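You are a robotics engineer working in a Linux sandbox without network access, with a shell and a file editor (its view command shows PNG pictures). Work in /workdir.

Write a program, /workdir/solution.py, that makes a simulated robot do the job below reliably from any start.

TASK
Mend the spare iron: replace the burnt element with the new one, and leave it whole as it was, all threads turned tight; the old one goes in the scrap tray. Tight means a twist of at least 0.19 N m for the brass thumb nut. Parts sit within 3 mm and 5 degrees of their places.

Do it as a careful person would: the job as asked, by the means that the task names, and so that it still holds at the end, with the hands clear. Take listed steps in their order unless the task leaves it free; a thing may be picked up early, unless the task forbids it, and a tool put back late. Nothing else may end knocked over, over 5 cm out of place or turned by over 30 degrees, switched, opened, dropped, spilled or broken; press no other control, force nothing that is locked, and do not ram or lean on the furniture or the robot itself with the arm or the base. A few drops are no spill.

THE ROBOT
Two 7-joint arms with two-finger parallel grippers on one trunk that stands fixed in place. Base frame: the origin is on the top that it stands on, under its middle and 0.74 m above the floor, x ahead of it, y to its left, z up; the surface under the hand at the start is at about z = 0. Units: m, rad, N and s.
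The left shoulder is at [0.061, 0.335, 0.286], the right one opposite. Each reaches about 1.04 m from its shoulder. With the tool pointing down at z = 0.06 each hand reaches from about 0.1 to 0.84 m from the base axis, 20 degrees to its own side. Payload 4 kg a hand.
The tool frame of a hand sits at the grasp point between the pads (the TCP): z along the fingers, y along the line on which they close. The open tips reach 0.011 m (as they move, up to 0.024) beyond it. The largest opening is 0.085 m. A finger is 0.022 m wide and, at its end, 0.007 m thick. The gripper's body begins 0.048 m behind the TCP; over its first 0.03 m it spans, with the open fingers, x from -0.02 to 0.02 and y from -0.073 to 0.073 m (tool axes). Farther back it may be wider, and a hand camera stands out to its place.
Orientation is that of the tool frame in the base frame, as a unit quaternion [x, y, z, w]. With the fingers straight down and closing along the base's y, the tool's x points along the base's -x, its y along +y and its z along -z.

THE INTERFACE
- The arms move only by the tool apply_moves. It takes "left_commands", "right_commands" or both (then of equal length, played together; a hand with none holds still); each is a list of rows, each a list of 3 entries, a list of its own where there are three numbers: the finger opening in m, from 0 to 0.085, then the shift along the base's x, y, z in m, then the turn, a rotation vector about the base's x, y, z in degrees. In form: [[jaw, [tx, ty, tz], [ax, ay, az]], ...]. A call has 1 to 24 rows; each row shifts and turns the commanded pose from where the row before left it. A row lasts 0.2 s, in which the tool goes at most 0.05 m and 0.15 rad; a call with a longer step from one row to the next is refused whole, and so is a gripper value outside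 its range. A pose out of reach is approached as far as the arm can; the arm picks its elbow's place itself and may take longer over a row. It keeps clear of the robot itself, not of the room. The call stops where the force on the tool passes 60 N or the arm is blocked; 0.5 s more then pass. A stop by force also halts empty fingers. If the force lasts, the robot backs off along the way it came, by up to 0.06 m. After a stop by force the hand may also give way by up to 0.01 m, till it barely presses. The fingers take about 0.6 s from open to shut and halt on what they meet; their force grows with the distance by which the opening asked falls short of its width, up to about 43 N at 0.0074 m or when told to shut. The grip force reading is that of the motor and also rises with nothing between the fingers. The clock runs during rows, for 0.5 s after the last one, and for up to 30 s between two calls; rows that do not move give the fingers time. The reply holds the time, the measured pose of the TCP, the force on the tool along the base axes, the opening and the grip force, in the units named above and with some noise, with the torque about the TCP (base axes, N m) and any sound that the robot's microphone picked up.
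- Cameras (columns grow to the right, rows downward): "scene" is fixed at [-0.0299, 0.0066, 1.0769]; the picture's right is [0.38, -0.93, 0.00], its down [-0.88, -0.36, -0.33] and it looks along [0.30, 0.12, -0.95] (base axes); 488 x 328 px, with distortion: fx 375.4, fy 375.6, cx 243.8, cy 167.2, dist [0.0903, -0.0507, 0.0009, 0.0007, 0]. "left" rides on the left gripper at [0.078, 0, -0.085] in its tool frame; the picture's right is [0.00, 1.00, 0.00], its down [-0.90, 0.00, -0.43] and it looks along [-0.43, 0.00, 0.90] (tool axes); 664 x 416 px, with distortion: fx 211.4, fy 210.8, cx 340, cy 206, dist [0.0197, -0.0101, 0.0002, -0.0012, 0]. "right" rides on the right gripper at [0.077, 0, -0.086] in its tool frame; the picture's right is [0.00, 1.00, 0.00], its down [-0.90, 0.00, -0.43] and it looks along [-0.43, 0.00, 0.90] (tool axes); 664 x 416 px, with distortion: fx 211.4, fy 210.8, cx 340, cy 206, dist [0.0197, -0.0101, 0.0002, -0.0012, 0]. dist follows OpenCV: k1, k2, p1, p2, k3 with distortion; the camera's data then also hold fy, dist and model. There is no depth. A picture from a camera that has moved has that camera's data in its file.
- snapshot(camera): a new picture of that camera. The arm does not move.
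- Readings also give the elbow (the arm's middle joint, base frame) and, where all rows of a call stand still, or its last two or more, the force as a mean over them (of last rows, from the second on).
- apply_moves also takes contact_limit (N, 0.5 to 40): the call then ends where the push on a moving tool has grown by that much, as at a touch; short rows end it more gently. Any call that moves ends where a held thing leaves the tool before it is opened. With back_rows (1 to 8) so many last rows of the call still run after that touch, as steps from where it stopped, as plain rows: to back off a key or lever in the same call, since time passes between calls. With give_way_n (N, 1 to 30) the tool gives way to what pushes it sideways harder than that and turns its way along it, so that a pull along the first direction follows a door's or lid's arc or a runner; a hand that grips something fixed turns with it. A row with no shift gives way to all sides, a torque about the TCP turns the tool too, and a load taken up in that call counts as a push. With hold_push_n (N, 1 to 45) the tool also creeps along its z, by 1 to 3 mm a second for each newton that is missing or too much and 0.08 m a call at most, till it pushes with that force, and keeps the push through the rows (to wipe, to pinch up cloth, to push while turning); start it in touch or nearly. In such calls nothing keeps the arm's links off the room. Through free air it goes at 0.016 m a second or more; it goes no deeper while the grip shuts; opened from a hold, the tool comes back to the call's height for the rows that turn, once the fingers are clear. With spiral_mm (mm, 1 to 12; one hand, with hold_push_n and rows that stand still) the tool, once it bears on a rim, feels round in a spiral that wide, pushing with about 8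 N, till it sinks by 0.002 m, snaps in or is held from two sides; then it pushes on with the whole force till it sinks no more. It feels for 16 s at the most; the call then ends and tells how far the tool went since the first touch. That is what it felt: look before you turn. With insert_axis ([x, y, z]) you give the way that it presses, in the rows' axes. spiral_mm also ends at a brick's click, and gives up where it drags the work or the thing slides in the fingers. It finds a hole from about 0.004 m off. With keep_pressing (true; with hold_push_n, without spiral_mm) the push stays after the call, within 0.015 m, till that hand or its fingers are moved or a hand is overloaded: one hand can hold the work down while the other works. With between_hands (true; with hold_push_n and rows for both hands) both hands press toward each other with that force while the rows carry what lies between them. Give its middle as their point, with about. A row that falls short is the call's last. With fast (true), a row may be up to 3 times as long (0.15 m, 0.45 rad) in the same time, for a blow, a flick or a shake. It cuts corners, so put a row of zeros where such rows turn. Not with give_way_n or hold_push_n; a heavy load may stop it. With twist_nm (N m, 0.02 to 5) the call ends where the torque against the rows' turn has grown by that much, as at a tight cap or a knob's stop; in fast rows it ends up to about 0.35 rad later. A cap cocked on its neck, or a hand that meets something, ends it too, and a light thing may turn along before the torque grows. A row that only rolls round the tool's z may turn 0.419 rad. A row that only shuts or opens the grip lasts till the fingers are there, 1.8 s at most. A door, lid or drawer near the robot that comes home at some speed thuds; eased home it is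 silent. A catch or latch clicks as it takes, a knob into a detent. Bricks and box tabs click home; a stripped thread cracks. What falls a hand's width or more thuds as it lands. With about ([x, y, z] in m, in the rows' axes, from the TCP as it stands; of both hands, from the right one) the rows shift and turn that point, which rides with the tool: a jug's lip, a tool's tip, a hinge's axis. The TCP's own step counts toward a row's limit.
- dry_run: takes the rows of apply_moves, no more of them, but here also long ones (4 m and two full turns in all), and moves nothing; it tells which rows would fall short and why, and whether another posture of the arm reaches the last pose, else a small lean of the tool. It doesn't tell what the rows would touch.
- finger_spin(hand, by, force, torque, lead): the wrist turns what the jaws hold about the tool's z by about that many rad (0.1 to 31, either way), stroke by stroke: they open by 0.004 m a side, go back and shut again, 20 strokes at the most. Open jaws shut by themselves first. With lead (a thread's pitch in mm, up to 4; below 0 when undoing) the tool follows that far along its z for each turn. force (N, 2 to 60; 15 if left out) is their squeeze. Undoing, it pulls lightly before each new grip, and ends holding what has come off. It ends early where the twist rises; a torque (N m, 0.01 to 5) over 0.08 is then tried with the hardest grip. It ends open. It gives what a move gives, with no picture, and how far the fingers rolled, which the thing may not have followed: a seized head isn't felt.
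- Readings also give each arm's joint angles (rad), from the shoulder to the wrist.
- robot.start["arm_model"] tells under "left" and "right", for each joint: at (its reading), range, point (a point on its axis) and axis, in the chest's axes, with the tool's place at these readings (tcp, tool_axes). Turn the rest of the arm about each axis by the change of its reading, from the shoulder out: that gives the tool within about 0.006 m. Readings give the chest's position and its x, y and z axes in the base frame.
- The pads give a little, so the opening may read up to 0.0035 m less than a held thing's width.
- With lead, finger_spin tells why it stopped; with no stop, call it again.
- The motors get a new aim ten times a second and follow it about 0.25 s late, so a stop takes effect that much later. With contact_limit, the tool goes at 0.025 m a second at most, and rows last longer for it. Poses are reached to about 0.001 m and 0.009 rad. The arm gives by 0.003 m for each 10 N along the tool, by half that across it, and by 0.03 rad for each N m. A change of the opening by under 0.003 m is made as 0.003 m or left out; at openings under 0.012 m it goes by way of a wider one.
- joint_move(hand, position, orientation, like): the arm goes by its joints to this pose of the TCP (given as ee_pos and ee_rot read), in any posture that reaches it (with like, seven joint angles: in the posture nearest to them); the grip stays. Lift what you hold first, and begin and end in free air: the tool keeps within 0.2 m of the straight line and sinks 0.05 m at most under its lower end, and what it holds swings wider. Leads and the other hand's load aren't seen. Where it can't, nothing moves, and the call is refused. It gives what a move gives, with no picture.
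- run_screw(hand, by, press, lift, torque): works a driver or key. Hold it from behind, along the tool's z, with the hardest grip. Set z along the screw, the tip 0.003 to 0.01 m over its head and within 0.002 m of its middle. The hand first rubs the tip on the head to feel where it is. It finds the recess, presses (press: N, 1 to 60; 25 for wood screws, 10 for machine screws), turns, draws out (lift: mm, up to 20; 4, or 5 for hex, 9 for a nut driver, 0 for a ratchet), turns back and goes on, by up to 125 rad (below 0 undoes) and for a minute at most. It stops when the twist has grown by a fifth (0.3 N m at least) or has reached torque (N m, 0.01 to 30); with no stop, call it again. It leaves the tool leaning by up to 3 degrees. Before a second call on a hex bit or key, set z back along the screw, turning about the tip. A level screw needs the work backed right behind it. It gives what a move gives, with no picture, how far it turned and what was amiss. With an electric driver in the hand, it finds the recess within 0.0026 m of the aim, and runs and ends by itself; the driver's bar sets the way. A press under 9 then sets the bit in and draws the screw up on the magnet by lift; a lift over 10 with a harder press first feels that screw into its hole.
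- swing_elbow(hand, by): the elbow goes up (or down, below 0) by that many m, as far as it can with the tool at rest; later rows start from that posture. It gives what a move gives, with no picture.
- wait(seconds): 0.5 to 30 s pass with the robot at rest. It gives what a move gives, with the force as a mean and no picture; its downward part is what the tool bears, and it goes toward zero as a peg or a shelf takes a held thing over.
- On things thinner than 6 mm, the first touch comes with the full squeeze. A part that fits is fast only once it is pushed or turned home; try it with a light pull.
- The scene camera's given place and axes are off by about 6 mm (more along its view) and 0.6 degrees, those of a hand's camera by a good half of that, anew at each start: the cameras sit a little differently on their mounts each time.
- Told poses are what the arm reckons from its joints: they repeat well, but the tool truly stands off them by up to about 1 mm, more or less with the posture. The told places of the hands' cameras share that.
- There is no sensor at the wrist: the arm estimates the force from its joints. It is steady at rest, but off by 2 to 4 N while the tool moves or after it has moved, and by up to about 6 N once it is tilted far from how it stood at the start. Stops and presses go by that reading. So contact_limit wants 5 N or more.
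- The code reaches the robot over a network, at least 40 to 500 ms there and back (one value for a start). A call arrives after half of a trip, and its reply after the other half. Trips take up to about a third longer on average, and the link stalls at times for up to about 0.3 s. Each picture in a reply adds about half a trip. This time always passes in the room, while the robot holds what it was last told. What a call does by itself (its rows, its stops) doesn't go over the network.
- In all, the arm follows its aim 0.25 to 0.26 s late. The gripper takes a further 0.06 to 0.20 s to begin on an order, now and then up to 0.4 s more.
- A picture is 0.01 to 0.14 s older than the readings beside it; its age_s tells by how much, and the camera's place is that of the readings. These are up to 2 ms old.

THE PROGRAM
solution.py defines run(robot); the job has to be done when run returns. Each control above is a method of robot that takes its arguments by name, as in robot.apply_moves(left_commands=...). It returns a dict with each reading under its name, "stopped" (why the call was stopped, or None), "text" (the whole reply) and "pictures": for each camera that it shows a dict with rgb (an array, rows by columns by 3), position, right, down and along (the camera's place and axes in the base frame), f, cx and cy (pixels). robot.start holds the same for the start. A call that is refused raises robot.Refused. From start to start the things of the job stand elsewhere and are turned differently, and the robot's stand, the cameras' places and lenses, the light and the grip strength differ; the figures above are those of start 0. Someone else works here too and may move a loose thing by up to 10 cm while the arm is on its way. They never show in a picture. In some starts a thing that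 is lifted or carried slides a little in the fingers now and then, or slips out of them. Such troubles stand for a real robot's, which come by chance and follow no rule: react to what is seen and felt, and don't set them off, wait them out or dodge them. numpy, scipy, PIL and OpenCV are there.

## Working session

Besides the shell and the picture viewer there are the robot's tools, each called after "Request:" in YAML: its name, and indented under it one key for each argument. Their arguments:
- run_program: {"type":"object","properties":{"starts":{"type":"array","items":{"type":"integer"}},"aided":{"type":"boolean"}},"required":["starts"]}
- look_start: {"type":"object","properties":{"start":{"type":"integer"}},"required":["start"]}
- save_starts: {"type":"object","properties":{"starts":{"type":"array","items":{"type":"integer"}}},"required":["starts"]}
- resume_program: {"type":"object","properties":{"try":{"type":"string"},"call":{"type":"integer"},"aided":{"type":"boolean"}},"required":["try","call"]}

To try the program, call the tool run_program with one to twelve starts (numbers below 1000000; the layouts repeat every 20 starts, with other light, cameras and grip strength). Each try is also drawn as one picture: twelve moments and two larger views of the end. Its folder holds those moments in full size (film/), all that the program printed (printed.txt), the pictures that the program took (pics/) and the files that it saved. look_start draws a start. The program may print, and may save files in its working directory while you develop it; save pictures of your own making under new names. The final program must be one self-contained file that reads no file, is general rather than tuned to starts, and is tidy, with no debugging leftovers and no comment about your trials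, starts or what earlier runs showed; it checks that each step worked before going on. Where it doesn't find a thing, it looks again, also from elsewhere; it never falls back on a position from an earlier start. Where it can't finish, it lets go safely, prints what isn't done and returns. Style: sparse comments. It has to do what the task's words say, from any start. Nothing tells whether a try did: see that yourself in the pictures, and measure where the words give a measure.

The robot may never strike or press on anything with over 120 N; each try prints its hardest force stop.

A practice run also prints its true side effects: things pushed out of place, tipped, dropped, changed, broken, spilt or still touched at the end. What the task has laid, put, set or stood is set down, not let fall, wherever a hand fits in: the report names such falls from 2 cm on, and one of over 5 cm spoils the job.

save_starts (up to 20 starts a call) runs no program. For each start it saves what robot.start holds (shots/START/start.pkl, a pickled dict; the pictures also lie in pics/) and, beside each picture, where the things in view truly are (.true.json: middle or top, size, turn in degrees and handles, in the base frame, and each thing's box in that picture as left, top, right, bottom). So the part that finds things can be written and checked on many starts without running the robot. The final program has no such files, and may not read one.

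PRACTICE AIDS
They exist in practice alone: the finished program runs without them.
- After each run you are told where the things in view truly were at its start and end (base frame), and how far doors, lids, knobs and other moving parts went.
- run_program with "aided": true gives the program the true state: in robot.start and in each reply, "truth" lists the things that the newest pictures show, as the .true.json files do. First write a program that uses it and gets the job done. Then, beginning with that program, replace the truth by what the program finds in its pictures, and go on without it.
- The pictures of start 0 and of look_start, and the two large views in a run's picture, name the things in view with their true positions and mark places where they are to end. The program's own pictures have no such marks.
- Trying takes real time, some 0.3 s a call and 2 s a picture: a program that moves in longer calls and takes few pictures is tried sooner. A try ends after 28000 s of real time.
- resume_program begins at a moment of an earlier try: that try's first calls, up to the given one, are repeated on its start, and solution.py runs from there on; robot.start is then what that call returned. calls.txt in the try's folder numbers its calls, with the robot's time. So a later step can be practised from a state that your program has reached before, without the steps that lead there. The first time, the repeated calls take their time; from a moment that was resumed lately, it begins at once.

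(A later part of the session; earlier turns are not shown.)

```bash
cd /workdir && cat src/f_bench.py
```

```text
# ---------------------------------------------------------------- the bench

LOOKOUTS = [(0.35, 0.33), (0.35, -0.33), (0.33, 0.1), (0.33, -0.1), (0.26, -0.6), (0.26, 0.6)]
MAP_MIDDLE, MAP_REACH, MAP_STEP = np.array([0.3, 0.0, 0.0]), 0.7, 0.002
DETOURS = CHANCE.normal(size=(300, 2, 4)) * np.linspace(0, [[0.1, 0.1, 0, 90]] * 2, 300)
NUT_GRIPS = list(nut_grips())


def cell(points):
    """The rows and columns of points in the table's map."""
    index = ((np.asarray(points)[..., :2] - MAP_MIDDLE[:2] + MAP_REACH) / MAP_STEP).round().astype(int)
    index = index.clip(0, round(2 * MAP_REACH / MAP_STEP))
    return index[..., 1], index[..., 0]


def paint(image, points, value):
    cv2.fillConvexPoly(image, cv2.convexHull(np.stack(cell(points)[::-1], 1).astype(np.int32)), value)


def distances(image):
    return cv2.distanceTransform(image.astype(np.uint8), cv2.DIST_L2, 5) * MAP_STEP


def apart(part, a, b):
    """The farthest that a point of the part lies between two poses."""
    if part in NUTS:
        return np.linalg.norm(a.p - b.p)
    return np.linalg.norm(a.at(part.footprint) - b.at(part.footprint), axis=1).max()


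class Bench:
    """Knows where things are, and moves them."""

    def __init__(self, robot):
        self.arms = [Arm(robot, 'left'), Arm(robot, 'right')]
        self.busy = None
        self.lost = None
        self.where = {}
        self.iron = None
        self.table = np.ones((cell([9, 9])[0] + 1,) * 2, np.uint8)

    def use(self, arm):
        other, self.busy = self.busy, arm
        if other not in (None, arm):
            self.travel(other, hand_at([0.26, other.sign * 0.66, 0.24], other.sign * 60 - 180))
        return arm

    def heights(self, held=None, margin=0.0):
        """A map of how high things stand. What is neither table nor known is taken to rise steeply."""
        image = np.minimum(0.3, 3 * distances(1 - self.table))
        image[:, :cell(MAP_MIDDLE + 0.1)[1]] = 0
        bodies = [body for part, pose in self.where.items() if part is not held for body in part.at(pose)]
        bodies += [base * [1, 1, 0] + prism(circle(0, 0, 60), 0, 400) for base in [UP] + [a.shoulder for a in self.arms]]
        if self.iron:
            bodies += [self.iron.at(body) for body in SOLE_BODIES]
        for body in sorted(bodies, key=lambda body: body[:, 2].max()):
            paint(image, body, body[:, 2].max())
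        return cv2.dilate(image, disc(margin / MAP_STEP))

    def travel(self, arm, target):
        """Takes the hand and its load over everything to the target; a load stays as low as is safe."""
        if near(arm.aim.at_height(0), target.at_height(0), 0.02, 20):
            return arm.go(target)
        corners, levels = HAND_CORNERS, [TRAVEL_HEIGHT]
        if arm.load:
            corners = np.vstack([corners, arm.hold.at(arm.load.spots)])
            levels = max(-(corners @ end.R[2]).min() for end in (arm.aim, target)) + np.array([0.085, 0.12, 0.15])
        heights = self.heights(arm.load, 0.025)
        best = np.inf, None, None
        for k, level in sorted(itertools.product(range(len(DETOURS)), levels), key=lambda way: way[0] + 2500 * way[1]):
            places, turns = arm.route(target, level, DETOURS[k])
            points = places[:, None] + corners @ turns.inv().as_matrix()
            depth = (heights[cell(points)] + 0.012 - points[..., 2]).clip(0).max(1).sum()
            if depth < 0.9 * best[0]:
                best = depth, places, turns
            if depth < 0.01:
                break
        path = [arm.aim] + rows_along(*best[1:])
        arm.glide([pose for a, b in zip(path, path[1:]) for pose in line(a, b)])
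        arm.raise_elbow()
        if not near(arm.pose, target, 0.002, 1.5):
            arm.go(target)

    def lookouts(self, point):
        """Views of the table from over a point, then from one place after another."""
        for x, y in [point[:2], *sorted(LOOKOUTS, key=lambda spot: np.hypot(*(point[:2] - spot)))]:
            arm = self.use(min(self.arms, key=lambda arm: abs(y - arm.shoulder[1]) - 0.3 * (arm is self.busy)))
            arm.grip(WIDE_OPEN)
            self.travel(arm, arm.eased(hand_at([np.clip(x, 0.2, 0.36), y, 0.2], 180)))
            yield arm.look()

    def handiest(self, *points):
        """The arm that works best at all these points."""
        return max(self.arms, key=lambda arm: 0.05 * (arm is self.busy) + arm.comfort(
            *(arm.rolled(point + height * UP, 0) for point in points for height in (TIPS, 0.08))))

    def look_round(self, point, height):
        """Views of a point from three sides, from this height over it or as much more as keeps the hand clear."""
        arm, views = self.use(self.handiest(point)), []
        arm.grip(WIDE_OPEN)
        heights = self.heights(margin=0.02)
        for roll in (-115, 0, 115):
            hand = arm.eased(arm.rolled(point + height * UP, roll))
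            points = hand.at(hand_points(WIDE_OPEN))
            self.travel(arm, hand.moved(np.clip(heights[cell(points)] + 0.015 - points[:, 2], 0, 0.12).max() * UP))
            views.append(arm.look())
        return views

    def survey(self):
        views = {}
        for arm in self.arms:
            arm.unfold(hand_at([0.38, arm.sign * 0.35, 0.25], 180))
            views[arm] = [arm.look()]
        self.busy = self.arms[0]
        seen = [view for own in views.values() for view in own]
        more = self.lookouts(MAP_MIDDLE)
        while not (found := candidates(seen, MAT, 0, MAP_MIDDLE, 0.35, range(0, 180, 4))):
            seen.append(next(more, None))
            if seen[-1] is None:
                raise Trouble('the mat is nowhere to be seen')
        self.where = {MAT: found[0][0]}
        for arm in self.arms[::-1]:
            self.calibrate(self.use(arm), views[arm])
        self.iron = self.iron_on(self.where[MAT], views[self.busy][1:], COVER.shape, COVER.seat)
        if self.iron is None:
            raise Trouble('the iron is not on its mat')
        for part in (BURNT, PLATE, COVER, *NUTS):
            self.where[part] = self.home(part)
        seen = [view for own in views.values() for view in own]
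        for part in (TRAY, NEW):
            if not self.pick_out(part, seen):
                self.search(part)
        self.map_table(seen)

    def calibrate(self, arm, views):
        for _ in range(3):
            mat = self.where[MAT]
            for shift, yaw, tilt in (((0, -0.02, 0.18), -90, 0), ((0.05, 0, 0.19), 180, 20), ((0, 0.03, 0.18), 95, 0)):
                self.travel(arm, arm.eased(hand_at(mat.p + shift, yaw, tilt)))
                views.append(arm.look())
            found = candidates(views[-3:], MAT, 0, mat.p, 0.15, range(0, 180, 2))
            if found:
                mount, self.where[MAT], met = calibrate(views, found[0][0])
                if met > 120:
                    arm.mount = mount
                    return
            del views[1:]
        raise Trouble(f'the {arm.side} camera does not make out the mat')

    @staticmethod
    def iron_on(mat, views, shape, z):
        best = max((settle(views, shape, mat @ Pose([0, 0, 0], yaw=yaw) @ Pose([-0.103, 0, z]), FLAT) for yaw in (0, 180)),
                   key=lambda result: result[1])
        return best[0].level(SOLE_TOP) if best[1] > 0.45 else None

    def find_iron(self):
        shape, z = (COVER.shape, COVER.seat) if self.on_iron(COVER) else (SOLE, SOLE_TOP)
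        for view in self.lookouts(self.iron.at(COVER.middle)):
            result = settle([view], shape, self.iron.at_height(z), FLAT)
            if not sure(result):
                turns = Rotation.from_rotvec(np.outer(CHANCE.normal(self.iron.yaw, 15, 20000), UP), degrees=True)
                middles = self.iron.at_height(z).at(COVER.middle + CHANCE.uniform(-0.11, 0.11, (20000, 3)) * [1, 1, 0])
                results = rummage([view], shape, middles - turns.apply(COVER.middle), turns, FLAT)
                result = max(results, key=lambda result: result[1] * min(result[2], 0.4))
            if sure(result):
                mat = self.where[MAT]
                self.move_iron(result[0])
                if self.refit(MAT, [view]) is None:
                    self.where[MAT] = mat
                return
        raise Trouble('the iron is nowhere to be seen')

    def move_iron(self, pose):
        """Brings the iron's pose up to date, and with it that of all that is on it."""
        pose = pose.level(SOLE_TOP)
        for part in [part for part in self.where if part is MAT or part is not TRAY and self.on_iron(part)]:
            self.where[part] = pose @ self.iron.inv() @ self.where[part]
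        self.iron = pose

    def home(self, part):
        """The part's place on the iron."""
        hole = HOLES[NUTS.index(part)] if part in NUTS else HOLES[0]
        return (self.iron @ Pose(hole)).at_height(part.seat)

    def on_iron(self, part):
        return apart(part, self.where[part], self.home(part)) < 0.012 and self.where[part].tilt < 20

    def hide(self, views, parts):
        bodies = [body for part in parts for body in part.at(self.where[part], 0.008)]
        return [view.without(bodies) for view in views]

    def map_table(self, views):
        """Marks where the table is, bare or under the known things."""
        bare = colour_map(self.hide(views, self.where), 'bare', 0, MAP_MIDDLE, MAP_REACH, MAP_STEP)[0]
        table = (bare > 0.1).astype(np.uint8)
        for part, pose in self.where.items():
            paint(table, part.at(pose, 0.015)[0], 1)
        table = cv2.morphologyEx(cv2.medianBlur(table, 5), cv2.MORPH_OPEN, disc(0.015 / MAP_STEP))
        regions = cv2.connectedComponents(table)[1]
        self.table = (regions == regions[cell(self.where[MAT].p)]).astype(np.uint8)

    def pick_out(self, part, views):
        """Looks for the part lying flat, all over these views."""
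        def clarity(view):
            points = pose.at(part.shape.points)
            return view.shows(view.project(points)).mean() ** 2 / np.linalg.norm(points.mean(0) - view.camera.p)

        others = [other for other in self.where if other not in (part, MAT) and (other is not TRAY or part is not BURNT)]
        yaws = range(0, 180 if part is TRAY else 360, 4)
        results = []
        for pose, score in candidates(self.hide(views, others), part, 0, MAP_MIDDLE, 0.6, yaws):
            view = max(views, key=clarity)
            result = self.match(part, [view], pose) if score > 0.35 else (pose, 0, 0)
            if sure(result) and result[2] > 0.35 and not self.mistaken(part, result[0], view):
                results.append((score + result[1], result[0]))
                if score + result[1] > 1.4:
                    break
        if results:
            self.where[part] = max(results, key=lambda result: result[0])[1]
        return bool(results)

    def make_out(self, part, views):
        """Looks for a large part round its last place, leaning in any way on what is there."""
        def rise(places, turns):
            points = places[:, None] + part.border @ turns.inv().as_matrix()
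            return np.quantile(heights[cell(points)] - points[..., 2], 0.97, axis=1)

        heights, last, count = cv2.erode(self.heights(part), disc(1)), self.where[part], 20000
        angles = CHANCE.normal(size=(count, 3)) * [10, 10, 35] * np.outer(CHANCE.random(count), [0, 1, 1])
        angles[:, 0] = CHANCE.normal(last.yaw, 10, count)
        turns = Rotation.from_euler('ZYX', angles.clip([-360, -30, -75], [360, 30, 75]), degrees=True)
        places = last.at(part.middle) + CHANCE.normal(0, 0.025, (count, 3)) - turns.apply(part.middle)
        places[:, 2] += rise(places, turns) + CHANCE.uniform(-0.15, 0.045, count).clip(0)
        results = [result for result in rummage(views, part.shape, places, turns, FALLEN)
                   if rise(result[0].p[None], Rotation.from_matrix(result[0].R[None])) < 0.005]
        result = self.match(part, views, max(results, key=lambda result: result[1])[0]) if results else (None, 0, 0)
        if sure(result):
            self.where[part] = result[0]
        return sure(result)

    def spot_nut(self, nut, views):
        """Takes a close look at whatever brass these views show."""
        heights, found, tried = self.heights(nut), [], []
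        for view in self.hide(views, [other for other in NUTS if other is not nut]):
            for z in (0.005, nut.seat):
                found += [(score, pose.p) for pose, score in candidates([view], nut, z, MAP_MIDDLE, 0.6, [0])
                          if self.table[cell(pose.p)] and (heights[cell(pose.p)] > 0.04) == (z > 0.04)]
        for _, point in sorted(found, key=lambda entry: -entry[0]):
            if len(tried) < 3 and all(np.linalg.norm(point - other) > 0.02 for other in tried):
                tried.append(point)
                if self.inspect(nut, self.look_round(point, 0.08), point):
                    return True
        return False

    def inspect(self, nut, views, point):
        """Works out where exactly a nut lies near the point, and which way up."""
        tilts = CHANCE.choice([0, 90, 90, 180], 12000) + CHANCE.normal(0, 25, 12000) * (CHANCE.random(12000) < 0.4)
        turns = Rotation.from_euler('ZY', np.transpose([CHANCE.uniform(0, 360, 12000), tilts]), degrees=True)
        places = point + NUT_HEAD + CHANCE.normal(0, 0.007, (12000, 3)) - turns.apply(NUT_HEAD)
        pose = max(rummage(views, nut.shape, places, turns, TUMBLED), key=lambda result: result[1])[0]
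        attitude = 90 * round(pose.tilt / 90)
        turn = rot_z(azimuth(pose.R[:, 2])) @ rot_y(attitude if abs(pose.tilt - attitude) < 12 else pose.tilt)
        result = self.match(nut, views, Pose(pose.at(NUT_HEAD), turn) @ Pose(-NUT_HEAD))
        if sure(result):
            self.where[nut] = result[0]
        return sure(result)

    @staticmethod
    def mistaken(part, pose, view):
        """Whether what lies there has the colour of the other element."""
        if part not in (BURNT, NEW):
            return False
        scorched = colour_map([view], 'scorched', pose.p[2], pose.at(part.middle), 0.025, 0.002)[0].mean()
        return scorched < -0.5 if part is BURNT else scorched > 0.5

    def search(self, part):
        """Looks for the part round its last place, then all over the table."""
        point = self.where[part].at(part.middle) * [1, 1, 0] if part in self.where else MAP_MIDDLE
        fresh, views, lookouts = self.look_round(point, 0.2), [], self.lookouts(point)
        if part in self.where and part not in (TRAY, *NUTS) and self.make_out(part, fresh):
            return
        while fresh:
            views += fresh
            if self.spot_nut(part, fresh) if part in NUTS else self.pick_out(part, views):
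                return
            fresh = list(itertools.islice(lookouts, 1))
        raise Trouble(f'the {part.name} is nowhere to be seen')

    def free_spot(self, arm, wish, *grips):
        """The place nearest to the wish where the load has room, and so has the hand in this grip and these others."""
        part = arm.load
        heights, low = self.heights(part, 0.012), distances((self.heights(part) < 0.001) & (self.table > 0))
        ticks = np.arange(-0.5, 0.5, 0.005)
        shifts = np.array([(x, y, 0) for x in ticks for y in ticks if abs(x) < 0.3])
        shifts = shifts[np.argsort(np.linalg.norm(shifts, axis=1))]
        for turn in (0, 45, -45, 90, -90, 135, -135, 180):
            place = Pose(wish.at(part.middle), yaw=turn) @ Pose(-wish.at(part.middle)) @ wish
            hands = [place @ grip for grip in (arm.hold.inv(), *grips)]
            points = np.vstack([hand.at(hand_points(arm.girth + 0.022)) for hand in hands])
            room = shifts[low[cell(place.at(part.spots) + shifts[:, None])].min(1) > 0.015]
            for shift in room[np.all(heights[cell(points + room[:, None])] <= (points[:, 2] - 0.01).clip(0), 1)]:
                if arm.comfort(*(hand.moved(shift + z * UP) for hand in hands for z in (0, 0.06))) > 0.3:
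                    return place.moved(shift)
        raise Trouble(f'there is no room for the {part.name}')

    def plan(self, part, targets, turns=(0,), tilts=(0,)):
        """The arm, grip and target that make the easiest way from where the part lies."""
        def merit(option):
            arm, turn, tilt, target = option
            ends = [pose @ grip_on(part, turn, tilt) for pose in (self.where[part], target)]
            comfort = arm.comfort(*ends, *(end.moved(0.055 * UP) for end in ends))
            return (min(comfort, 0.5) + 0.1 * comfort - 0.012 * abs(tilt) - 0.02 * bool(turn) + 0.03 * (arm is self.busy)
                    - (comfort < 0.05))

        best = max(itertools.product(self.arms, turns, tilts, targets), key=merit)
        return (best[0], grip_on(part, *best[1:3]), best[3]) if merit(best) > -0.7 else None

    def plan_nut(self, nut, handy):
        """The arm and grip, with room for the fingers, that best let the nut be stood upright."""
        def merit(option):
            grip, worth, arm = option
            hand = self.where[nut] @ grip
            points = hand.at(hand_points(nut.girth(grip) + 0.012))
            clash = sum(cost * np.any(heights[cell(points)] + 0.0025 > points[:, 2]) for heights, cost in maps)
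            return (worth - clash + 4 * min(0.4, arm.comfort(hand, hand.moved(0.055 * UP))) + 0.3 * (arm is handy)
                    + hand.tilt / 600 - abs(arm.roll(hand)) / 2000)

        maps = [(self.heights(nut, margin), cost) for margin, cost in ((0, 4), (0.002, 1.2), (0.006, 0.15))]
        grips = [(Pose(STILL, turn) @ grip, worth) for turn in map(rot_z, range(0, 360, 15)) for grip, worth in NUT_GRIPS]
        grip, _, arm = max(((grip, worth, arm) for grip, worth in grips if (self.where[nut] @ grip).tilt > 148
                            for arm in self.arms), key=merit)
        return arm, grip

    @staticmethod
    def match(part, views, pose):
        """Fits the part as it was, or else as leaning otherwise. Returns what fit does."""
        if part in NUTS:
            return settle(views, part.shape, pose, UPRIGHT)
        if part is COVER:
            views = [view.without([pose.at(COVER_BAR)]) for view in views]
        result = settle(views, part.shape, pose, LEVEL)
        if 0.25 < result[1] < 0.7:
            loose = settle(views, part.shape, pose, LOOSE)
            result = loose if loose[1] > result[1] + 0.12 else result
        pose = result[0] if result[0].tilt > 2 else result[0].level(result[0].at(part.grip * [1, 1, 0])[2])
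        return pose, *result[1:]

    def refit(self, part, views):
        """Brings the part's pose up to date. Returns how far it has moved, or None if it is not there."""
        before = self.where[part]
        result = self.match(part, views, before)
        if not sure(result):
            return None
        self.where[part] = result[0]
        return apart(part, before, result[0])

    def take(self, arm, part, grip):
        """Grips the part. Returns False if it has turned up somewhere else instead."""
        self.use(arm).grip(part.girth(grip) + (0.012 if part in NUTS else 0.022))
        for distance in (0.05, 0.0):
            for _ in range(3):
                target = self.where[part] @ grip @ Pose([0, 0, -distance])
                if distance:
                    self.travel(arm, target)
                elif arm.feel(target) > 0.003:
                    arm.back_off(0.05)
                    self.lost = part
                    raise Trouble(f'something is in the way of the {part.name}')
                moved = self.refit(part, [arm.look()])
                if moved is None or moved > 0.008:
                    arm.back_off(0.05 - distance)
                    if moved is None or part in NUTS:
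                        self.search(part)
                    return False
                if moved < 0.004 if distance else near(arm.pose, self.where[part] @ grip, 0.0015, 1):
                    break
        arm.grip(0)
        if abs(arm.width - part.girth(grip)) > 0.004:
            arm.grip(part.girth(grip) + 0.012)
            arm.back_off(0.05)
            self.lost = part
            raise Trouble(f'the fingers missed the {part.name}')
        arm.load, arm.hold, arm.girth = part, grip.inv(), arm.width
        return True

    def check_hold(self, arm):
        """Measures how the part sits in the fingers. Returns its pose."""
        arm.check_load()
        part, view = arm.load, arm.look()
        if part in NUTS:
            spread = (2, 2, 2, 0.5, 0.5, 0.01)
        else:
            spread = (3, 2, 2, 3 if part is COVER else 0.1, 3, 1)
            view = view.without(self.where[MAT].at(bar) for bar in MAT_RIM)
        result = settle([view], part.held, arm.pose @ arm.hold, spread, 0.003)
        if not sure(result):
            raise Trouble(f'the {part.name} is not where the fingers should hold it')
        arm.hold = arm.pose.inv() @ result[0]
        self.where[part] = result[0]
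        return result[0]

    def clearing(self, arm):
        """How far the load has to rise to clear the studs, or else what it lies on."""
        body = arm.load.at(arm.pose @ arm.hold)[0]
        by_studs = np.linalg.norm((self.iron.at(HOLES)[:, None] - body)[..., :2], axis=2).min() < 0.05
        return (STUD_TOP + 0.015 if by_studs else 0.04) - body[:, 2].min()

    def lift(self, arm):
        part, start, height = arm.load, arm.aim, max(0.018, self.clearing(arm))
        covers = part is PLATE and self.on_iron(part)
        if arm.feel(start.moved(0.015 * UP), 20) > 0.003:
            self.put_back(arm, start)
            raise Trouble(f'the {part.name} is stuck')
        if covers and self.element_clings(arm):
            self.put_back(arm, start)
            raise Trouble(f'the element clings to the {part.name}')
        arm.rise(height - 0.015, 0.008)
        self.check_hold(arm)

    def element_clings(self, arm):
        """Whether the element's block, seen through the plate's window, has come up with the plate."""
        view, plate = arm.look(), arm.pose @ arm.hold
        stayed, followed = (fit([view], BLOCK, plate.at_height(z), (1, 1, 1, 0.01, 0.01, 0.01), (4, 3, 2, 2))[1]
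                            for z in (SOLE_TOP, plate.p[2] - 0.003))
        return followed > max(stayed + 0.1, 0.6)

    def put_back(self, arm, start):
        arm.feel(start)
        self.release(arm)

    def release(self, arm):
        part, arm.load = arm.load, None
        self.where[part] = arm.pose @ arm.hold
        arm.grip(arm.width + (0.008 if part in NUTS else 0.014))
        arm.back_off(0.05)

    def carry(self, arm, target, height):
        """Brings the load to this height over the target pose and measures the hold there."""
        self.travel(arm, self.hand_for(arm, target, height))
        self.check_hold(arm)

    @staticmethod
    def hand_for(arm, target, height=0.0):
        return (target @ arm.hold.inv()).moved(height * UP)

    def set_down(self, arm, target):
        part = arm.load
        self.carry(arm, target, 0.04)
        arm.go(self.hand_for(arm, target, 0.037))
        if arm.feel(self.hand_for(arm, target, -0.001)) > 0.005:
            paint(self.table, part.at(target)[0], 0)
            raise Trouble(f'something lies where the {part.name} was to go')
        self.release(arm)
        self.where[part] = target
        if target.tilt > 20 or arm.pose.tilt < 140 or self.refit(part, [arm.look()]) is None:
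            self.search(part)
```

```bash
cd /workdir && cat src/g_job.py; cat build.py; cat dev/tail.py
```

```text
# ---------------------------------------------------------------- the job

STROKE = 270
TILTS = range(-20, 31, 5)
TRIAL_SHIFTS = [(0, 0), (0, 0), (0, 1), (0, -1), (1, 0), (-1, 0), (1, 1), (-1, -1), (1, -1), (-1, 1)]


class Job(Bench):
    def steps(self):
        return [('look over the bench', self.survey, ()),
                *((f'take the {nut.name} off', self.unscrew, (nut,)) for nut in NUTS),
                *((f'take the {part.name} off', self.take_off, (part,)) for part in (COVER, PLATE)),
                ('put the burnt element in the scrap tray', self.scrap, ()),
                *((f'fit the {part.name}', self.put_on, (part,)) for part in (NEW, PLATE, COVER)),
                *((f'screw the {nut.name} on tight', self.screw_on, (nut,)) for nut in NUTS)]

    def aside(self, part):
        """Where the part had best wait: the nuts on the mat beside the nose, the large parts behind the iron."""
        if part not in NUTS:
            return (self.iron @ Pose([*{COVER: (-0.125, 0.15), PLATE: (0.135, 0.145)}.get(part, (0.3, 0)), 0])).level(0)
        other = self.where[NUTS[part is NUTS[0]]]
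        spots = [(self.iron @ Pose([0.228, y, 0])).level(MAT_TOP) for y in (0.05, -0.05)]
        return max(spots, key=lambda spot: min(0.07, gap(spot, other)[0]))

    def fetch(self, part, targets):
        """Picks the part up in a way that suits one of the targets. Returns the arm and that target."""
        ways = ((0, 180), TILTS) if part in (BURNT, NEW) else ()
        for _ in range(6):
            choice = self.plan(part, targets, *ways)
            direct = choice is not None
            if not direct:
                turns = (0, 90, 180, 270) if part in (BURNT, NEW) else (0, 180)
                choice = self.plan(part, [self.where[part]], turns, TILTS)
            if choice is None:
                raise Trouble(f'the {part.name} is out of reach')
            arm, grip, target = choice
            if self.take(arm, part, grip):
                self.lift(arm)
                if direct:
                    return arm, target
                self.put_aside(arm)
        raise Trouble(f'the {part.name} could not be picked up')

    def put_aside(self, arm):
        """Sets the load down out of the way; a nut comes to lie as upright as the grip allows."""
        part, grips = arm.load, []
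        wish = self.aside(part)
        if part in NUTS:
            rest = resting(part, arm.hold)[0]
            if rest.tilt < 20 and (rest @ arm.hold.inv()).tilt > 170:
                return self.set_down(arm, Pose(wish.p, yaw=(hand_at(wish.p, 180) @ arm.hold).yaw))
            if rest.tilt > 20:
                grips.append(rest.inv() @ hand_at(rest.at(NUT_HEAD), 0, -30) @ Pose([0, 0, -TIPS]))
            wish = Pose([0.42, wish.p[1], 0], yaw=180) @ rest.moved(-rest.p * [1, 1, 0])
        self.set_down(arm, self.free_spot(arm, wish, *grips))

    def take_off(self, part):
        arm, _ = self.fetch(part, [self.aside(part)])
        self.put_aside(arm)

    @staticmethod
    def look_past(arm):
        return arm.look().without(arm.load.at(arm.pose @ arm.hold, 0.004))

    def scrap(self):
        def places():
            return [self.where[TRAY].at_height(TRAY_FLOOR) @ Pose([0, 0, 0], yaw=yaw) @ Pose(-BURNT.middle)
                    for yaw in (0, 180)]

        if self.refit(TRAY, [next(self.lookouts(self.where[TRAY].p))]) is None:
            self.search(TRAY)
        arm, target = self.fetch(BURNT, places())
        self.travel(arm, self.hand_for(arm, target, 0.05))
        view = self.look_past(arm)
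        if self.refit(TRAY, [view]) is None:
            self.travel(arm, arm.eased(arm.aim.at_height(TRAVEL_HEIGHT).moved([0.08, 0, 0])))
            if not self.pick_out(TRAY, [view, self.look_past(arm)]):
                raise Trouble('the scrap tray has gone')
        self.set_down(arm, min(places(), key=lambda place: gap(place, target)[1]))
        inside = self.where[TRAY].inv().at(self.where[BURNT].at(BURNT.footprint))
        if np.any(abs(inside).max(0) > (0.132, 0.0695, 0.01)):
            raise Trouble('the burnt element does not lie flat in the tray')

    def sight_iron(self, arm):
        """Measures the soleplate from either side, past the load."""
        hand = self.hand_for(arm, self.iron.at_height(STUD_TOP + 0.018))
        self.travel(arm, hand)
        views = []
        for side in (-1, 1):
            arm.go(arm.eased(hand.moved(self.iron.R @ [0, side * 0.065, 0])))
            views.append(self.look_past(arm))
        arm.go(hand)
        pose, met, shown = settle(views, SOLE, self.iron, LEVEL)
        if met < 0.55 or shown < 0.12:
            raise Trouble('the soleplate is not where it was')
        self.move_iron(pose)

    def put_on(self, part):
        arm, _ = self.fetch(part, [self.home(part)])
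        self.sight_iron(arm)
        place = self.iron
        for ledge, shift in ((STUD_TOP, 0.0012), (SHANK_TOP, 0.0007)):
            place = self.get_past(arm, place.at_height(ledge - part.entry), shift)
        if arm.feel(self.hand_for(arm, place.at_height(part.seat), -0.001), 12) > 0.004:
            raise Trouble(f'the {part.name} does not go down')
        self.release(arm)
        view = arm.look()
        self.where[part] = self.home(part)
        moved = self.refit(part, [view])
        if moved is None or moved > 0.003 or part is not COVER and not sure(fit([view], SOLE, self.iron, LEVEL)):
            self.lost = part
            raise Trouble(f'the {part.name} does not sit in its place')

    def get_past(self, arm, ledge, shift):
        """Lowers the load past a ledge of both studs, trying a little to each side if it catches. Returns where it fits."""
        caught = np.array([True, True])
        self.check_hold(arm)
        for along, across in TRIAL_SHIFTS:
            heel, nose = shift * across * caught
            target = ledge @ Pose([shift * along, heel, 0], yaw=np.degrees((nose - heel) / HOLES[1, 0]))
            arm.go(self.hand_for(arm, target, 0.006), 0.005)
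            self.check_hold(arm)
            arm.go(self.hand_for(arm, target, 0.003))
            arm.feel(self.hand_for(arm, target, -0.007), 6)
            caught = self.check_hold(arm).at(HOLES)[:, 2] > ledge.p[2] - 0.0035
            if not caught.any():
                return target
        raise Trouble(f'the {arm.load.name} does not go onto the studs')

    def over_nut(self, arm, nut, roll, height=0.0):
        point = self.where[nut].p.clip([-1, -1, nut.seat], 1)
        return arm.rolled(point + (nut.grip[2] + TIPS + height) * UP, roll)

    def fit_nut(self, nut, views):
        result = settle(views, nut.shape, self.where[nut], UPRIGHT, 0.002)
        if result[1] < 0.45:
            raise Trouble(f'the {nut.name} is not on its stud')
        self.where[nut] = result[0]
        return result[0].p[2]

    def close_in(self, arm, nut, way):
        """Brings the open fingers round a nut on its stud."""
        self.use(arm).grip(NUT_WIDTH + 0.01)
        self.travel(arm, self.over_nut(arm, nut, -way * 40, 0.06))
        view = arm.look()
        arm.spin(-way * (STROKE / 2 - 40))
        self.fit_nut(nut, [view, arm.look()])
        arm.go(self.over_nut(arm, nut, -way * STROKE / 2, 0.02))
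        if arm.feel(self.over_nut(arm, nut, -way * STROKE / 2)) > 0.003:
            arm.rise(0.05)
            raise Trouble(f'something is in the way of the {nut.name}')

    def regrip(self, arm, nut, way):
        """Rolls the open hand back for a stroke. Returns the nut's height.

        The hand keeps its place unless the nut is well off it: following every reading would drag the iron along.
        """
        arm.grip(NUT_WIDTH + 0.007)
        back = -way * STROKE / 2 - arm.roll(arm.aim)
        if abs(back) > 15:
            arm.spin(back)
        height = self.fit_nut(nut, [arm.look()])
        shift = self.over_nut(arm, nut, 0).p - arm.aim.p
        shift[:2] *= np.hypot(*shift[:2]) > 0.0025
        if np.linalg.norm(shift) > 0.001:
            arm.go(arm.aim.moved(shift))
        return height

    def unscrew(self, nut):
        if not self.on_iron(nut):
            return self.put_aside(self.fetch_nut(nut))
        arm = self.handiest(self.home(nut).p, self.aside(nut).p)
        self.close_in(arm, nut, 1)
        first = height = self.regrip(arm, nut, 1)
        for count in range(20):
            arm.grip(0 if height < first + 0.001 else NUT_WIDTH - 0.003)
            arm.spin(STROKE)
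            if (count >= 8 or first > THREAD_TOP - 0.0015) and self.comes_off(arm):
                break
            height = self.regrip(arm, nut, 1)
        else:
            raise Trouble(f'the {nut.name} does not come off')
        arm.load, arm.hold, arm.girth = nut, grip_on(nut).inv(), arm.width
        self.lift(arm)
        self.put_aside(arm)

    @staticmethod
    def comes_off(arm):
        """Pulls lightly at the nut."""
        arm.grip(0)
        before, weight = arm.pose, arm.weigh()
        arm.rise(0.003)
        if weight - arm.weigh() < 4 and arm.pose.p[2] - before.p[2] > 0.002:
            return True
        arm.rise(-0.003)
        return False

    def fetch_nut(self, nut, for_stud=False):
        """Picks up a loose nut squarely, first turning it over or moving it into the open if need be."""
        for _ in range(8):
            handy = self.handiest(self.home(nut).p, self.aside(nut).p)
            arm, grip = self.plan_nut(nut, handy)
            ready = arm is handy and grip.tilt > 179 and np.hypot(*grip.p[:2]) < MM
            if ready and for_stud:
                self.sight_stud(self.use(arm), nut)
            if self.take(arm, nut, grip):
                self.lift(arm)
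                if ready:
                    return arm
                self.put_aside(arm)
        raise Trouble(f'the {nut.name} could not be picked up')

    def sight_stud(self, arm, nut):
        arm.grip(WIDE_OPEN)
        self.travel(arm, arm.eased(arm.rolled(self.home(nut).p, STROKE / 2).at_height(0.17)))
        if self.refit(COVER, [arm.look()]) is None:
            raise Trouble('the cover cannot be made out')
        self.move_iron(self.where[COVER])
        self.where[COVER] = self.home(COVER)

    def start_nut(self, arm, nut):
        """Sets the held nut on its stud."""
        stud = self.home(nut).p
        for _ in range(4):
            target = Pose([*stud[:2], STUD_TOP], yaw=(arm.rolled(stud, STROKE / 2) @ arm.hold).yaw)
            self.carry(arm, target, 0.03)
            arm.go(self.hand_for(arm, target, 0.004), 0.015)
            arm.feel(self.hand_for(arm, target.at_height(THREAD_TOP - 0.0005)), 6)
            if self.check_hold(arm).p[2] > THREAD_TOP + 0.002:
                arm.follow([arm.aim] * 2, hold_push_n=6, spiral_mm=3)
                arm.aim = arm.pose
            if self.check_hold(arm).p[2] < THREAD_TOP + 0.002:
                return
            arm.rise(0.02)
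        raise Trouble(f'the {nut.name} does not go onto its stud')

    def screw_on(self, nut):
        if self.on_iron(nut):
            arm = self.handiest(self.home(nut).p)
            self.close_in(arm, nut, -1)
        else:
            arm = self.fetch_nut(nut, for_stud=True)
            self.start_nut(arm, nut)
            arm.spin(-STROKE)
            pose = self.check_hold(arm)
            self.where[nut], arm.load = pose.level(pose.p[2]), None
        height = np.inf
        for count in range(24):
            last, height = height, self.regrip(arm, nut, -1)
            stalled = last - height < 0.0003
            if stalled and height < nut.seat + 0.003:
                if self.tighten(arm, nut):
                    arm.grip(NUT_WIDTH + 0.007)
                    return arm.back_off(0.05)
            else:
                arm.grip(NUT_WIDTH - 0.003)
                if stalled or not count:
                    arm.rise(-0.001)
                arm.spin(-STROKE)
        raise Trouble(f'the {nut.name} does not get tight')

    @staticmethod
    def tighten(arm, nut):
        """Turns the nut with the hardest grip. Returns whether it then resists the twist asked for."""
        arm.grip(0)
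        arm.spin(-90)
        arm.grip(NUT_WIDTH + 0.007)
        stopped = arm.call('finger_spin', hand=arm.side, by=1.0, torque=0.22, lead=1)
        arm.jaw = arm.width
        return 'rose' in (stopped or '')

    def free_hands(self):
        """Sets down whatever is held and takes the hand up."""
        arm = self.busy
        if arm is None:
            return
        if arm.load:
            try:
                arm.check_load()
                arm.rise(max(0.0, self.clearing(arm)), 0.008)
                self.put_aside(arm)
            except Trouble:
                self.give_up_load(arm)
        arm.grip(max(arm.jaw, min(arm.width + 0.008, WIDE_OPEN)))
        arm.rise(max(0.0, TRAVEL_HEIGHT - arm.aim.p[2]))

    def give_up_load(self, arm):
        """Notes where the load fell, or lowers one that cannot be made out until it touches and lets it go."""
        if arm.load and arm.width > 0.005:
            arm.girth, pose = arm.width, arm.pose @ arm.hold
            spot = self.free_spot(arm, pose.moved(-arm.load.at(pose)[0][:, 2].min() * UP))
            self.travel(arm, self.hand_for(arm, spot, 0.06))
            arm.feel(self.hand_for(arm, spot))
            self.lost = arm.load
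            self.release(arm)
        elif arm.load:
            self.where[arm.load] = arm.pose @ arm.hold
            self.lost, arm.load = arm.load, None

    def recover(self):
        self.free_hands()
        if self.lost:
            self.search(self.lost)
            self.lost = None
        elif self.iron:
            self.find_iron()


def attempt(job, name, step, arguments, tries=7):
    for count in range(tries):
        try:
            if count:
                job.recover()
            step(*arguments)
            return True
        except Trouble as trouble:
            print(f'Trying to {name}: {trouble}.')
    return False


def run(robot):
    job = Job(robot)
    steps = job.steps()
    for index, (name, step, arguments) in enumerate(steps):
        if not attempt(job, name, step, arguments):
            print('Not done:', '; '.join(name for name, _, _ in steps[index:]))
            break
    else:
        print('The iron is mended.')
    attempt(job, 'take the hands away', job.free_hands, ())
"""python build.py final | dev [last=N] [tries=N] [resume=RUN:STEP]"""
import sys, glob, pickle
src = ''.join(open(f).read() for f in sorted(glob.glob('/workdir/src/*.py')))
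if sys.argv[1] == 'dev':
    o = dict(a.split('=') for a in sys.argv[2:]); state, first = None, 0
    if 'resume' in o:
        run, first = o['resume'].split(':'); d = glob.glob(f'/workdir/runs/{run}*')[0]
        state = pickle.load(open(f'{d}/state{first}.pkl', 'rb')); print(d, 'call', state['calls'])
    model = {k: {'point': v['point']} for k, v in pickle.load(open('/workdir/shots/0/start.pkl', 'rb'))['arm_model'].items()}
    src += open('/workdir/dev/tail.py').read() + f"FIRST, LAST, TRIES = {first}, {o.get('last', 10)}, {o.get('tries', 4)}\nSTATE = {state!r}\nARM_MODEL = {model!r}\n"
    if 'extra' in o: src += open(o['extra']).read()
compile(src, 'solution.py', 'exec'); open('/workdir/solution.py', 'w').write(src); print(src.count('\n'), 'lines')


# ======== development only
import pickle, sys, time, traceback, os
np.set_printoptions(suppress=True, linewidth=220, precision=4)
LOG = open('log.txt', 'w', buffering=1)
DEV = dict(calls=0, t=0.0, n=0, truth=None, depth=0, reply=None)
def log(*a): print('%4d %6.1f ' % (DEV['calls'], DEV['t']) + '  ' * DEV['depth'], *a, file=LOG)
def ps(p):
    if isinstance(p, Pose): return '(%.1f %.1f %.1f y%.2f t%.2f)' % (*p.p * 1000, p.yaw, p.tilt)
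    if isinstance(p, Part): return p.name
    if isinstance(p, Arm): return p.side
    if isinstance(p, View): return 'v%s' % p.n
    if isinstance(p, (list, tuple)): return '[' + ' '.join(ps(x) for x in p[:6]) + ']'
    if isinstance(p, (float, np.floating)): return '%.4f' % p
    if isinstance(p, Shape): return SHAPES.get(id(p), 'shape')
    return str(p)
PARTS = [MAT, TRAY, BURNT, NEW, PLATE, COVER, *NUTS]
SHAPES = {id(p.shape): p.name for p in PARTS}; SHAPES[id(COVER.held)] = 'cover held'; SHAPES[id(SOLE)] = 'sole'
class Proxy:
    def __init__(self, robot): self._r = robot; self.start = robot.start; self.Refused = robot.Refused
    def __getattr__(self, name):
        def call(**kw):
            DEV['calls'] += 1
            try: r = getattr(self._r, name)(**kw)
            except self.Refused as e: log('REFUSED', name, e); raise
            DEV['t'] = r.get('time', DEV['t']); DEV['truth'] = r.get('truth') or DEV['truth']; DEV['reply'] = r
            extra = [l for l in r.get('text', '').split('\n') if l and not l.startswith(('left_', 'right_', 'chest', 'time', 'pictures', 'truth')) and 'joints allow' not in l]
            if name != 'snapshot' and (extra or name != 'apply_moves'): log('!!', name, {k: v for k, v in kw.items() if 'comm' not in k and k not in ('position', 'like', 'orientation')}, ' | '.join(extra)[:330])
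            return r
        return call
_look = Arm.look
def look(self):
    picture = self.robot.snapshot(camera=self.side)['pictures'][self.side]
    v = View(picture, self.pose, self.width, self.mount); DEV['n'] += 1; v.n = DEV['n']
    pic = dict(picture); pic['rgb'] = cv2.imencode('.png', picture['rgb'])[1]
    pickle.dump(dict(pic=pic, p=self.pose.p, R=self.pose.R, w=self.width, q=self.joints, side=self.side, mount=self.mount, truth=DEV['truth']), open('v%03d.pkl' % v.n, 'wb'))
    log('look', v.n, self.side, ps(self.pose), 'w %.4f' % self.width, 'F', self.force.round(1))
    return v
Arm.look = look
def traced(owner, name, enter=True):
    f = getattr(owner, name) if owner else globals()[name]
    def g(*a, **k):
        args = ' '.join(ps(x) for x in (a[1:] if owner in (Bench, Job) else a))
        if enter: log(name, args)
        DEV['depth'] += 1
        try: r = f(*a, **k)
        finally: DEV['depth'] -= 1
        if not enter: log(name, args, '->', ps(r))
        return r
    if owner: setattr(owner, name, g)
    else: globals()[name] = g
for n in 'calibrate search take lift release set_down find_iron'.split(): traced(Bench, n)
for n in 'pick_out free_spot plan element_clings'.split(): traced(Bench, n, False)
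for n in 'sight_iron thread_on start_nut put_aside free_hands give_up_load'.split(): traced(Job, n)
traced(Arm, 'feel', False); traced(Arm, 'weigh', False); traced(None, 'calibrate', False)
_go, _spin, _travel = Arm.go, Arm.spin, Bench.travel
def go(self, target, step=0.04):
    _go(self, target, step); log('go', ps(target), 'err (%.1f %.1f %.1f a%.1f)' % (*(self.pose.p - target.p) * 1e3, gap(self.pose, target)[1]), 'F', self.force.round(0))
def spin(self, d):
    b = self.pose; _spin(self, d); log('spin %.0f' % d, 'got %.1f' % wrap(self.pose.yaw - b.yaw - d), 'drift', ((self.pose.p - b.p) * 1e3).round(1), 'F', self.force.round(0), 'T', DEV['reply'][self.side + '_ft_torque'], 'w', self.width)
_route, _rows_along, ROUTES = Arm.route, rows_along, []
def route(self, *a):
    r = _route(self, *a); ROUTES.append((a[1], r[0], self)); return r
def rows_along(places, turns):
    r = _rows_along(places, turns); k = [i for i, x in enumerate(ROUTES) if x[1] is places][0]; loc = sys._getframe(1).f_locals
    if len(ROUTES) > 3 or ROUTES[k][2].load: log('route', ROUTES[k][2].side, '%.3f' % ROUTES[k][0], k, 'of', len(ROUTES), 'rows', len(r), 'cost %.3f' % loc['best'][0])
    del ROUTES[:]; return r
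Arm.go, Arm.spin, Arm.route = go, spin, route
_settle = settle
def settle(views, shape, pose, spread, nudge=0.004):
    r = _settle(views, shape, pose, spread, nudge); d = pose.inv() @ r[0]
    log('settle', ps(views), ps(shape), ps(r[0]), 'd', (d.p * 1e3).round(1), np.degrees(rotvec(d.R)).round(2), 'met %.2f vis %.2f' % r[1:])
    FITS.append(([v.n for v in views], ps(shape), r[0].p, r[0].R, r[1], r[2])); pickle.dump(FITS, open('fits.pkl', 'wb'))
    return r
FITS = []
def state(job):
    P = lambda p: (p.p.tolist(), p.R.tolist())
    return dict(where={p.name: P(v) for p, v in job.where.items()}, iron=P(job.iron), table=cv2.imencode('.png', job.table)[1].tobytes(), busy=job.arms.index(job.busy), mounts=[a.mount.tolist() for a in job.arms], jaws=[a.jaw for a in job.arms], calls=DEV['calls'])
_attempt = attempt
def attempt(job, name, step, arguments, tries=4):
    names = [s[0] for s in job.steps()]; k = names.index(name) if name in names else 99
    if k < FIRST or LAST < k < 99: return True
    if STATE and k == FIRST:
        P = lambda p: Pose(p[0], np.array(p[1]))
        job.where = {p: P(STATE['where'][p.name]) for p in PARTS if p.name in STATE['where']}; job.iron = P(STATE['iron'])
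        job.table = cv2.imdecode(np.frombuffer(STATE['table'], np.uint8), 0); job.busy = job.arms[STATE['busy']]; DEV['calls'] = STATE['calls']
        for a, m, j in zip(job.arms, STATE['mounts'], STATE['jaws']): a.mount, a.jaw = np.array(m), j
    if job.iron is not None: pickle.dump(state(job), open('state%d.pkl' % k, 'wb'))
    log('=====', k, name)
    def logged(*a):
        try: step(*a)
        except Trouble as t: log('TROUBLE', t); raise
    ok = _attempt(job, name, logged, arguments, min(tries, TRIES))
    for t in DEV['truth'] or []:
        if 'foot_top_z' in t and 'leaflet' not in t['name']: log('   T', t['name'], t['centre'], t['yaw'], t['tilt'])
    if k == LAST or not ok: print('step', k, 'ok' if ok else 'FAILED', 't', DEV['t'], 'calls', DEV['calls'])
    return ok
_run = run
def run(robot):
    p = Proxy(robot)
    if STATE:
        p.start = dict(robot.start); p.start.update(robot.wait(seconds=0.5)); STATE['calls'] += 1
        p.start.setdefault('arm_model', ARM_MODEL)
    try: _run(p)
    except Exception: log(traceback.format_exc()); print(traceback.format_exc()[-900:])
```

```bash
cd /workdir && cat dev/f1.py; echo ------; cat dev/lib.py; echo ------; cat dev/r1.py; echo -----; cat dev/ed.py; ls runs; ls runs/024*/ | head -30
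```

```text
exec(open('/workdir/dev/r1.py').read().split("if __name__")[0])
import time
print(len(NUT_GRIPS))
job=bench('024_start14',99,14); nut=NUTS[1]; vs=[W('024_start14',n) for n in (48,49)]
t=time.time(); print(job.inspect(nut,vs,np.array([.26,-.09,.005])), ps(job.where[nut]), job.where[nut].R[:,2], job.where[nut].at([0,0,.007]), time.time()-t); print(fit(vs,nut.shape,job.where[nut],UPRIGHT)[1:])
t=time.time(); print(job.inspect(NUTS[0],vs,np.array([.335,-.1,.005])), ps(job.where[NUTS[0]]), time.time()-t); print(fit(vs,nut.shape,job.where[NUTS[0]],UPRIGHT)[1:])
t=time.time(); arm,grip=job.plan_nut(nut,job.arms[0]); hand=job.where[nut]@grip; print(arm.side,'grip',ps(grip),'hand',ps(hand),nut.girth(grip),time.time()-t)
r=resting(nut,grip.inv()); print(ps(r[0]),r[1],ps(r[0]@grip))
arm2,grip2=job.plan_nut(NUTS[0],job.arms[0]); print(arm2.side,'grip',ps(grip2),'hand',ps(job.where[NUTS[0]]@grip2))
arm.load,arm.hold,arm.girth=nut,grip.inv(),.024
job.set_down=lambda a,t:print('set',ps(t),ps(t@grip),a.roll(t@grip),a.wrist(t@grip)); t=time.time(); job.put_aside(arm); print(time.time()-t)
tile([draw(v,[(nut.shape,job.where[n]) for n in NUTS],4,(240,90,400,190)) for v in vs[:1]]+[draw(vs[1],[(nut.shape,job.where[n]) for n in NUTS],4,(200,120,360,220))],2)
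------
import sys, glob, pickle, os
sys.path.insert(0, '/workdir/dev')
from tools import save, up, grid, load
for _f in sorted(glob.glob('/workdir/src/[a-g]_*.py')): exec(compile(open(_f).read(), _f, 'exec'))
np.set_printoptions(suppress=True, linewidth=200, precision=3)
def view(f, mount=None):
    d = load(f); pic = dict(d['pic'])
    if pic['rgb'].ndim < 3: pic['rgb'] = cv2.imdecode(pic['rgb'], 1)
    if mount is None: mount = d.get('mount', np.zeros(6))
    v = View(pic, Pose(d['p'], d['R']), d['w'], mount); v.truth = d.get('truth'); v.name = f; v.side = d.get('side'); v.mount = mount; return v
def rundir(run): return glob.glob(f'/workdir/runs/{run}*')[0]
def mounts_of(run):
    fs = sorted(glob.glob(rundir(run) + '/state*.pkl'))
    return dict(zip(('left', 'right'), np.array(load(fs[-1])['mounts']))) if fs else {}
def W(run, n):
    f = f'{rundir(run)}/v{n:03d}.pkl'; return view(f, mounts_of(run).get(load(f)['side']))
def fits_of(run): return [(ns, name, Pose(p, R), met, vis) for ns, name, p, R, met, vis in load(rundir(run) + '/fits.pkl')]
def ps(p): return '(%.1f %.1f %.1f y%.2f t%.2f)' % (*p.p * 1000, p.yaw, p.tilt)
def draw(v, items=(), k=2, crop=None, mask=True, gam=1):
    im = up(v.rgb, k)
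    if gam != 1: im = (255 * (im / 255.) ** gam).astype(np.uint8)
    if mask:
        cs, _ = cv2.findContours(up(v.mask, k), cv2.RETR_LIST, cv2.CHAIN_APPROX_SIMPLE); cv2.drawContours(im, cs, -1, (0, 255, 255), 1)
    for shape, pose in items:
        t = trace(v, shape, pose, 2); m = misses(v, shape, pose, t)
        for p, mm, w in zip(v.project(shape.seen_from(v, pose, t[0])[0]), m, t[3]):
            cv2.circle(im, tuple(int(round(c * 16)) for c in (p + .5) * k - .5), 14, (0, 255, 0) if abs(mm) < .7 and w > .3 else (255, 0, 0), -1, cv2.LINE_AA, 4)
    if crop: im = im[crop[1] * k:crop[3] * k, crop[0] * k:crop[2] * k]
    im = np.ascontiguousarray(im); cv2.putText(im, v.name[-28:], (4, 14), 0, 0.5, (255, 255, 0), 1)
    return im
def tile(ims, cols, out='/workdir/v/a.png'):
    ims = list(ims)
    while len(ims) % cols: ims.append(ims[0] * 0)
    save(out, np.vstack([np.hstack(ims[i:i + cols]) for i in range(0, len(ims), cols)]))
def rect(v, pose, x0, x1, y0, y1, z, res=0.2, ticks=True, gam=0.8, side=False):
    a = np.arange(x0, x1, res) + res / 2; b = np.arange(y1, y0, -res) - res / 2
    X, Y = np.meshgrid(a, b)
    P = np.stack([X, np.full_like(X, z), Y] if side else [X, Y, np.full_like(X, z)], -1) * MM
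    im = v.sample(v.rgb, v.project(pose.at(P)), cv2.INTER_CUBIC); im = (255 * (im / 255.) ** gam).astype(np.uint8)
    return grid(im, (x1 - x0) * MM, (y1 - y0) * MM, res * MM, (x0 + x1) / 2 * MM, (y0 + y1) / 2 * MM, 1, -1) if ticks else im
MOUNTS = pickle.load(open('/workdir/dev/mounts.pkl', 'rb'))
def V(run, name, key=None):
    f = glob.glob(f'/workdir/runs/{run}*/{name}.pkl')[0]
    return view(f, MOUNTS[key][0])
def tpose(v, name, back, z):
    t = [t for t in v.truth if name in t['name'] and 'foot_top_z' in t][0]
    return Pose([*t['centre'][:2], z], yaw=t['yaw']) @ Pose([-back * MM, 0, 0])
SH={p.name:p.shape for p in (MAT,TRAY,BURNT,NEW,PLATE,COVER,*NUTS)}; SH['cover held']=COVER.held; SH['sole']=SOLE
def show(run,n,k=2,crop=None,**kw):
    f=[x for x in fits_of(run) if n in x[0]]
    return draw(W(run,n),[(SH[f[-1][1]],f[-1][2])] if f else [],k=k,crop=crop,**kw)
PARTS={p.name:p for p in (MAT,TRAY,BURNT,NEW,PLATE,COVER,*NUTS)}
def table_of(run,k=99):
    S=load(f'{rundir(run)}/state{k}.pkl'); t=cv2.imdecode(np.frombuffer(S['table'],np.uint8),0); im=np.dstack([t*200]*3).astype(np.uint8)
    for n,(p,R) in S['where'].items():
        cv2.polylines(im,[np.stack(cell(PARTS[n].at(Pose(p,np.array(R)))[0][:len(PARTS[n].footprint)])[::-1],1).astype(np.int32)],True,(255,0,0))
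    for b in ([0,0],[.061,.335],[.061,-.335]): cv2.circle(im,[int(c) for c in cell(b)[::-1]],30,(0,128,255))
    return np.ascontiguousarray(im[:,150:520][::-1])
------
exec(open('/workdir/dev/lib.py').read())
class Rb: pass
def bench(run,k,st):
    Rb.start=load(f'shots/{st}/start.pkl'); job=Job(Rb); S=load(f'{rundir(run)}/state{k}.pkl'); P=lambda p: Pose(p[0],np.array(p[1]))
    job.where={PARTS[n]:P(p) for n,p in S['where'].items()}; job.iron=P(S['iron']); job.table=cv2.imdecode(np.frombuffer(S['table'],np.uint8),0); return job
if __name__=='__main__':
    job=bench('023_start0',5,0); arm=job.arms[1]; d=load(rundir('023_start0')+'/v067.pkl')
    arm.aim=arm.pose=Pose(d['p'],d['R']); arm.joints=d['q']; arm.load=BURNT; arm.hold=grip_on(BURNT,0,-15).inv(); print(d['q'], load(rundir('023_start0')+'/v068.pkl')['q'])
    target=job.hand_for(arm,Pose([.2949,.3237,.004],yaw=108.65),.05)
    path=arm.route(target,.181,(0,.5),-.06)
    h=job.heights(BURNT); im=np.dstack([(h/0.3*255).clip(0,255).astype(np.uint8)]*3)
    for p in path[::4]:
        q=(p@arm.hold).at(BURNT.footprint); cv2.polylines(im,[np.stack(cell(q)[::-1],1).astype(np.int32)],True,(255,0,0)); print(ps(p), q[40].round(3))
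    save('v/a.png',up(np.ascontiguousarray(im[250:650,150:520][::-1]),2))
-----
def sub(f, a, b):
    f = '/workdir/src/' + [n for n in __import__('os').listdir('/workdir/src') if n.startswith(f + '_')][0]
    s = open(f).read(); assert s.count(a) == 1, (f, s.count(a), a); open(f, 'w').write(s.replace(a, b))
def swap(f, start, end, new):
    """Replaces from the text start up to (not including) the text end."""
    f = '/workdir/src/' + [n for n in __import__('os').listdir('/workdir/src') if n.startswith(f + '_')][0]
    s = open(f).read(); assert s.count(start) == 1, (f, start); a = s.index(start); b = s.index(end, a + 1) if end else len(s)
    open(f, 'w').write(s[:a] + new + s[b:])
002_start0
003_start0
004_start0
005_start0
006_start0
007_start0
008_start0
009_start0
010_start0
011_start1
011_start2
011_start3
011_start4
011_start5
011_start6
011_start7
011_start8
012_start0
013_start0
014_start0
015_start0
016_start0
017_start0
018_start0
018_start2
018_start7
018_start8
019_start0
019_start2
019_start7
020_start0
020_start2
020_start7
021_start0
022_start0
023_start0
023_start11
023_start2
023_start7
023_start9
024_start0
024_start10
024_start12
024_start13
024_start14
024_start15
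024_start2
024_start9
runs/024_start0/:
calls.txt
film
film.png
fits.pkl
log.txt
pics
printed.txt
solution.py
state1.pkl
state10.pkl
state2.pkl
state3.pkl
state4.pkl
state5.pkl
state6.pkl
state7.pkl
state8.pkl
state9.pkl
state99.pkl
v001.pkl
v002.pkl
v003.pkl
v004.pkl
v005.pkl
v006.pkl
v007.pkl
v008.pkl
v009.pkl
v010.pkl
```

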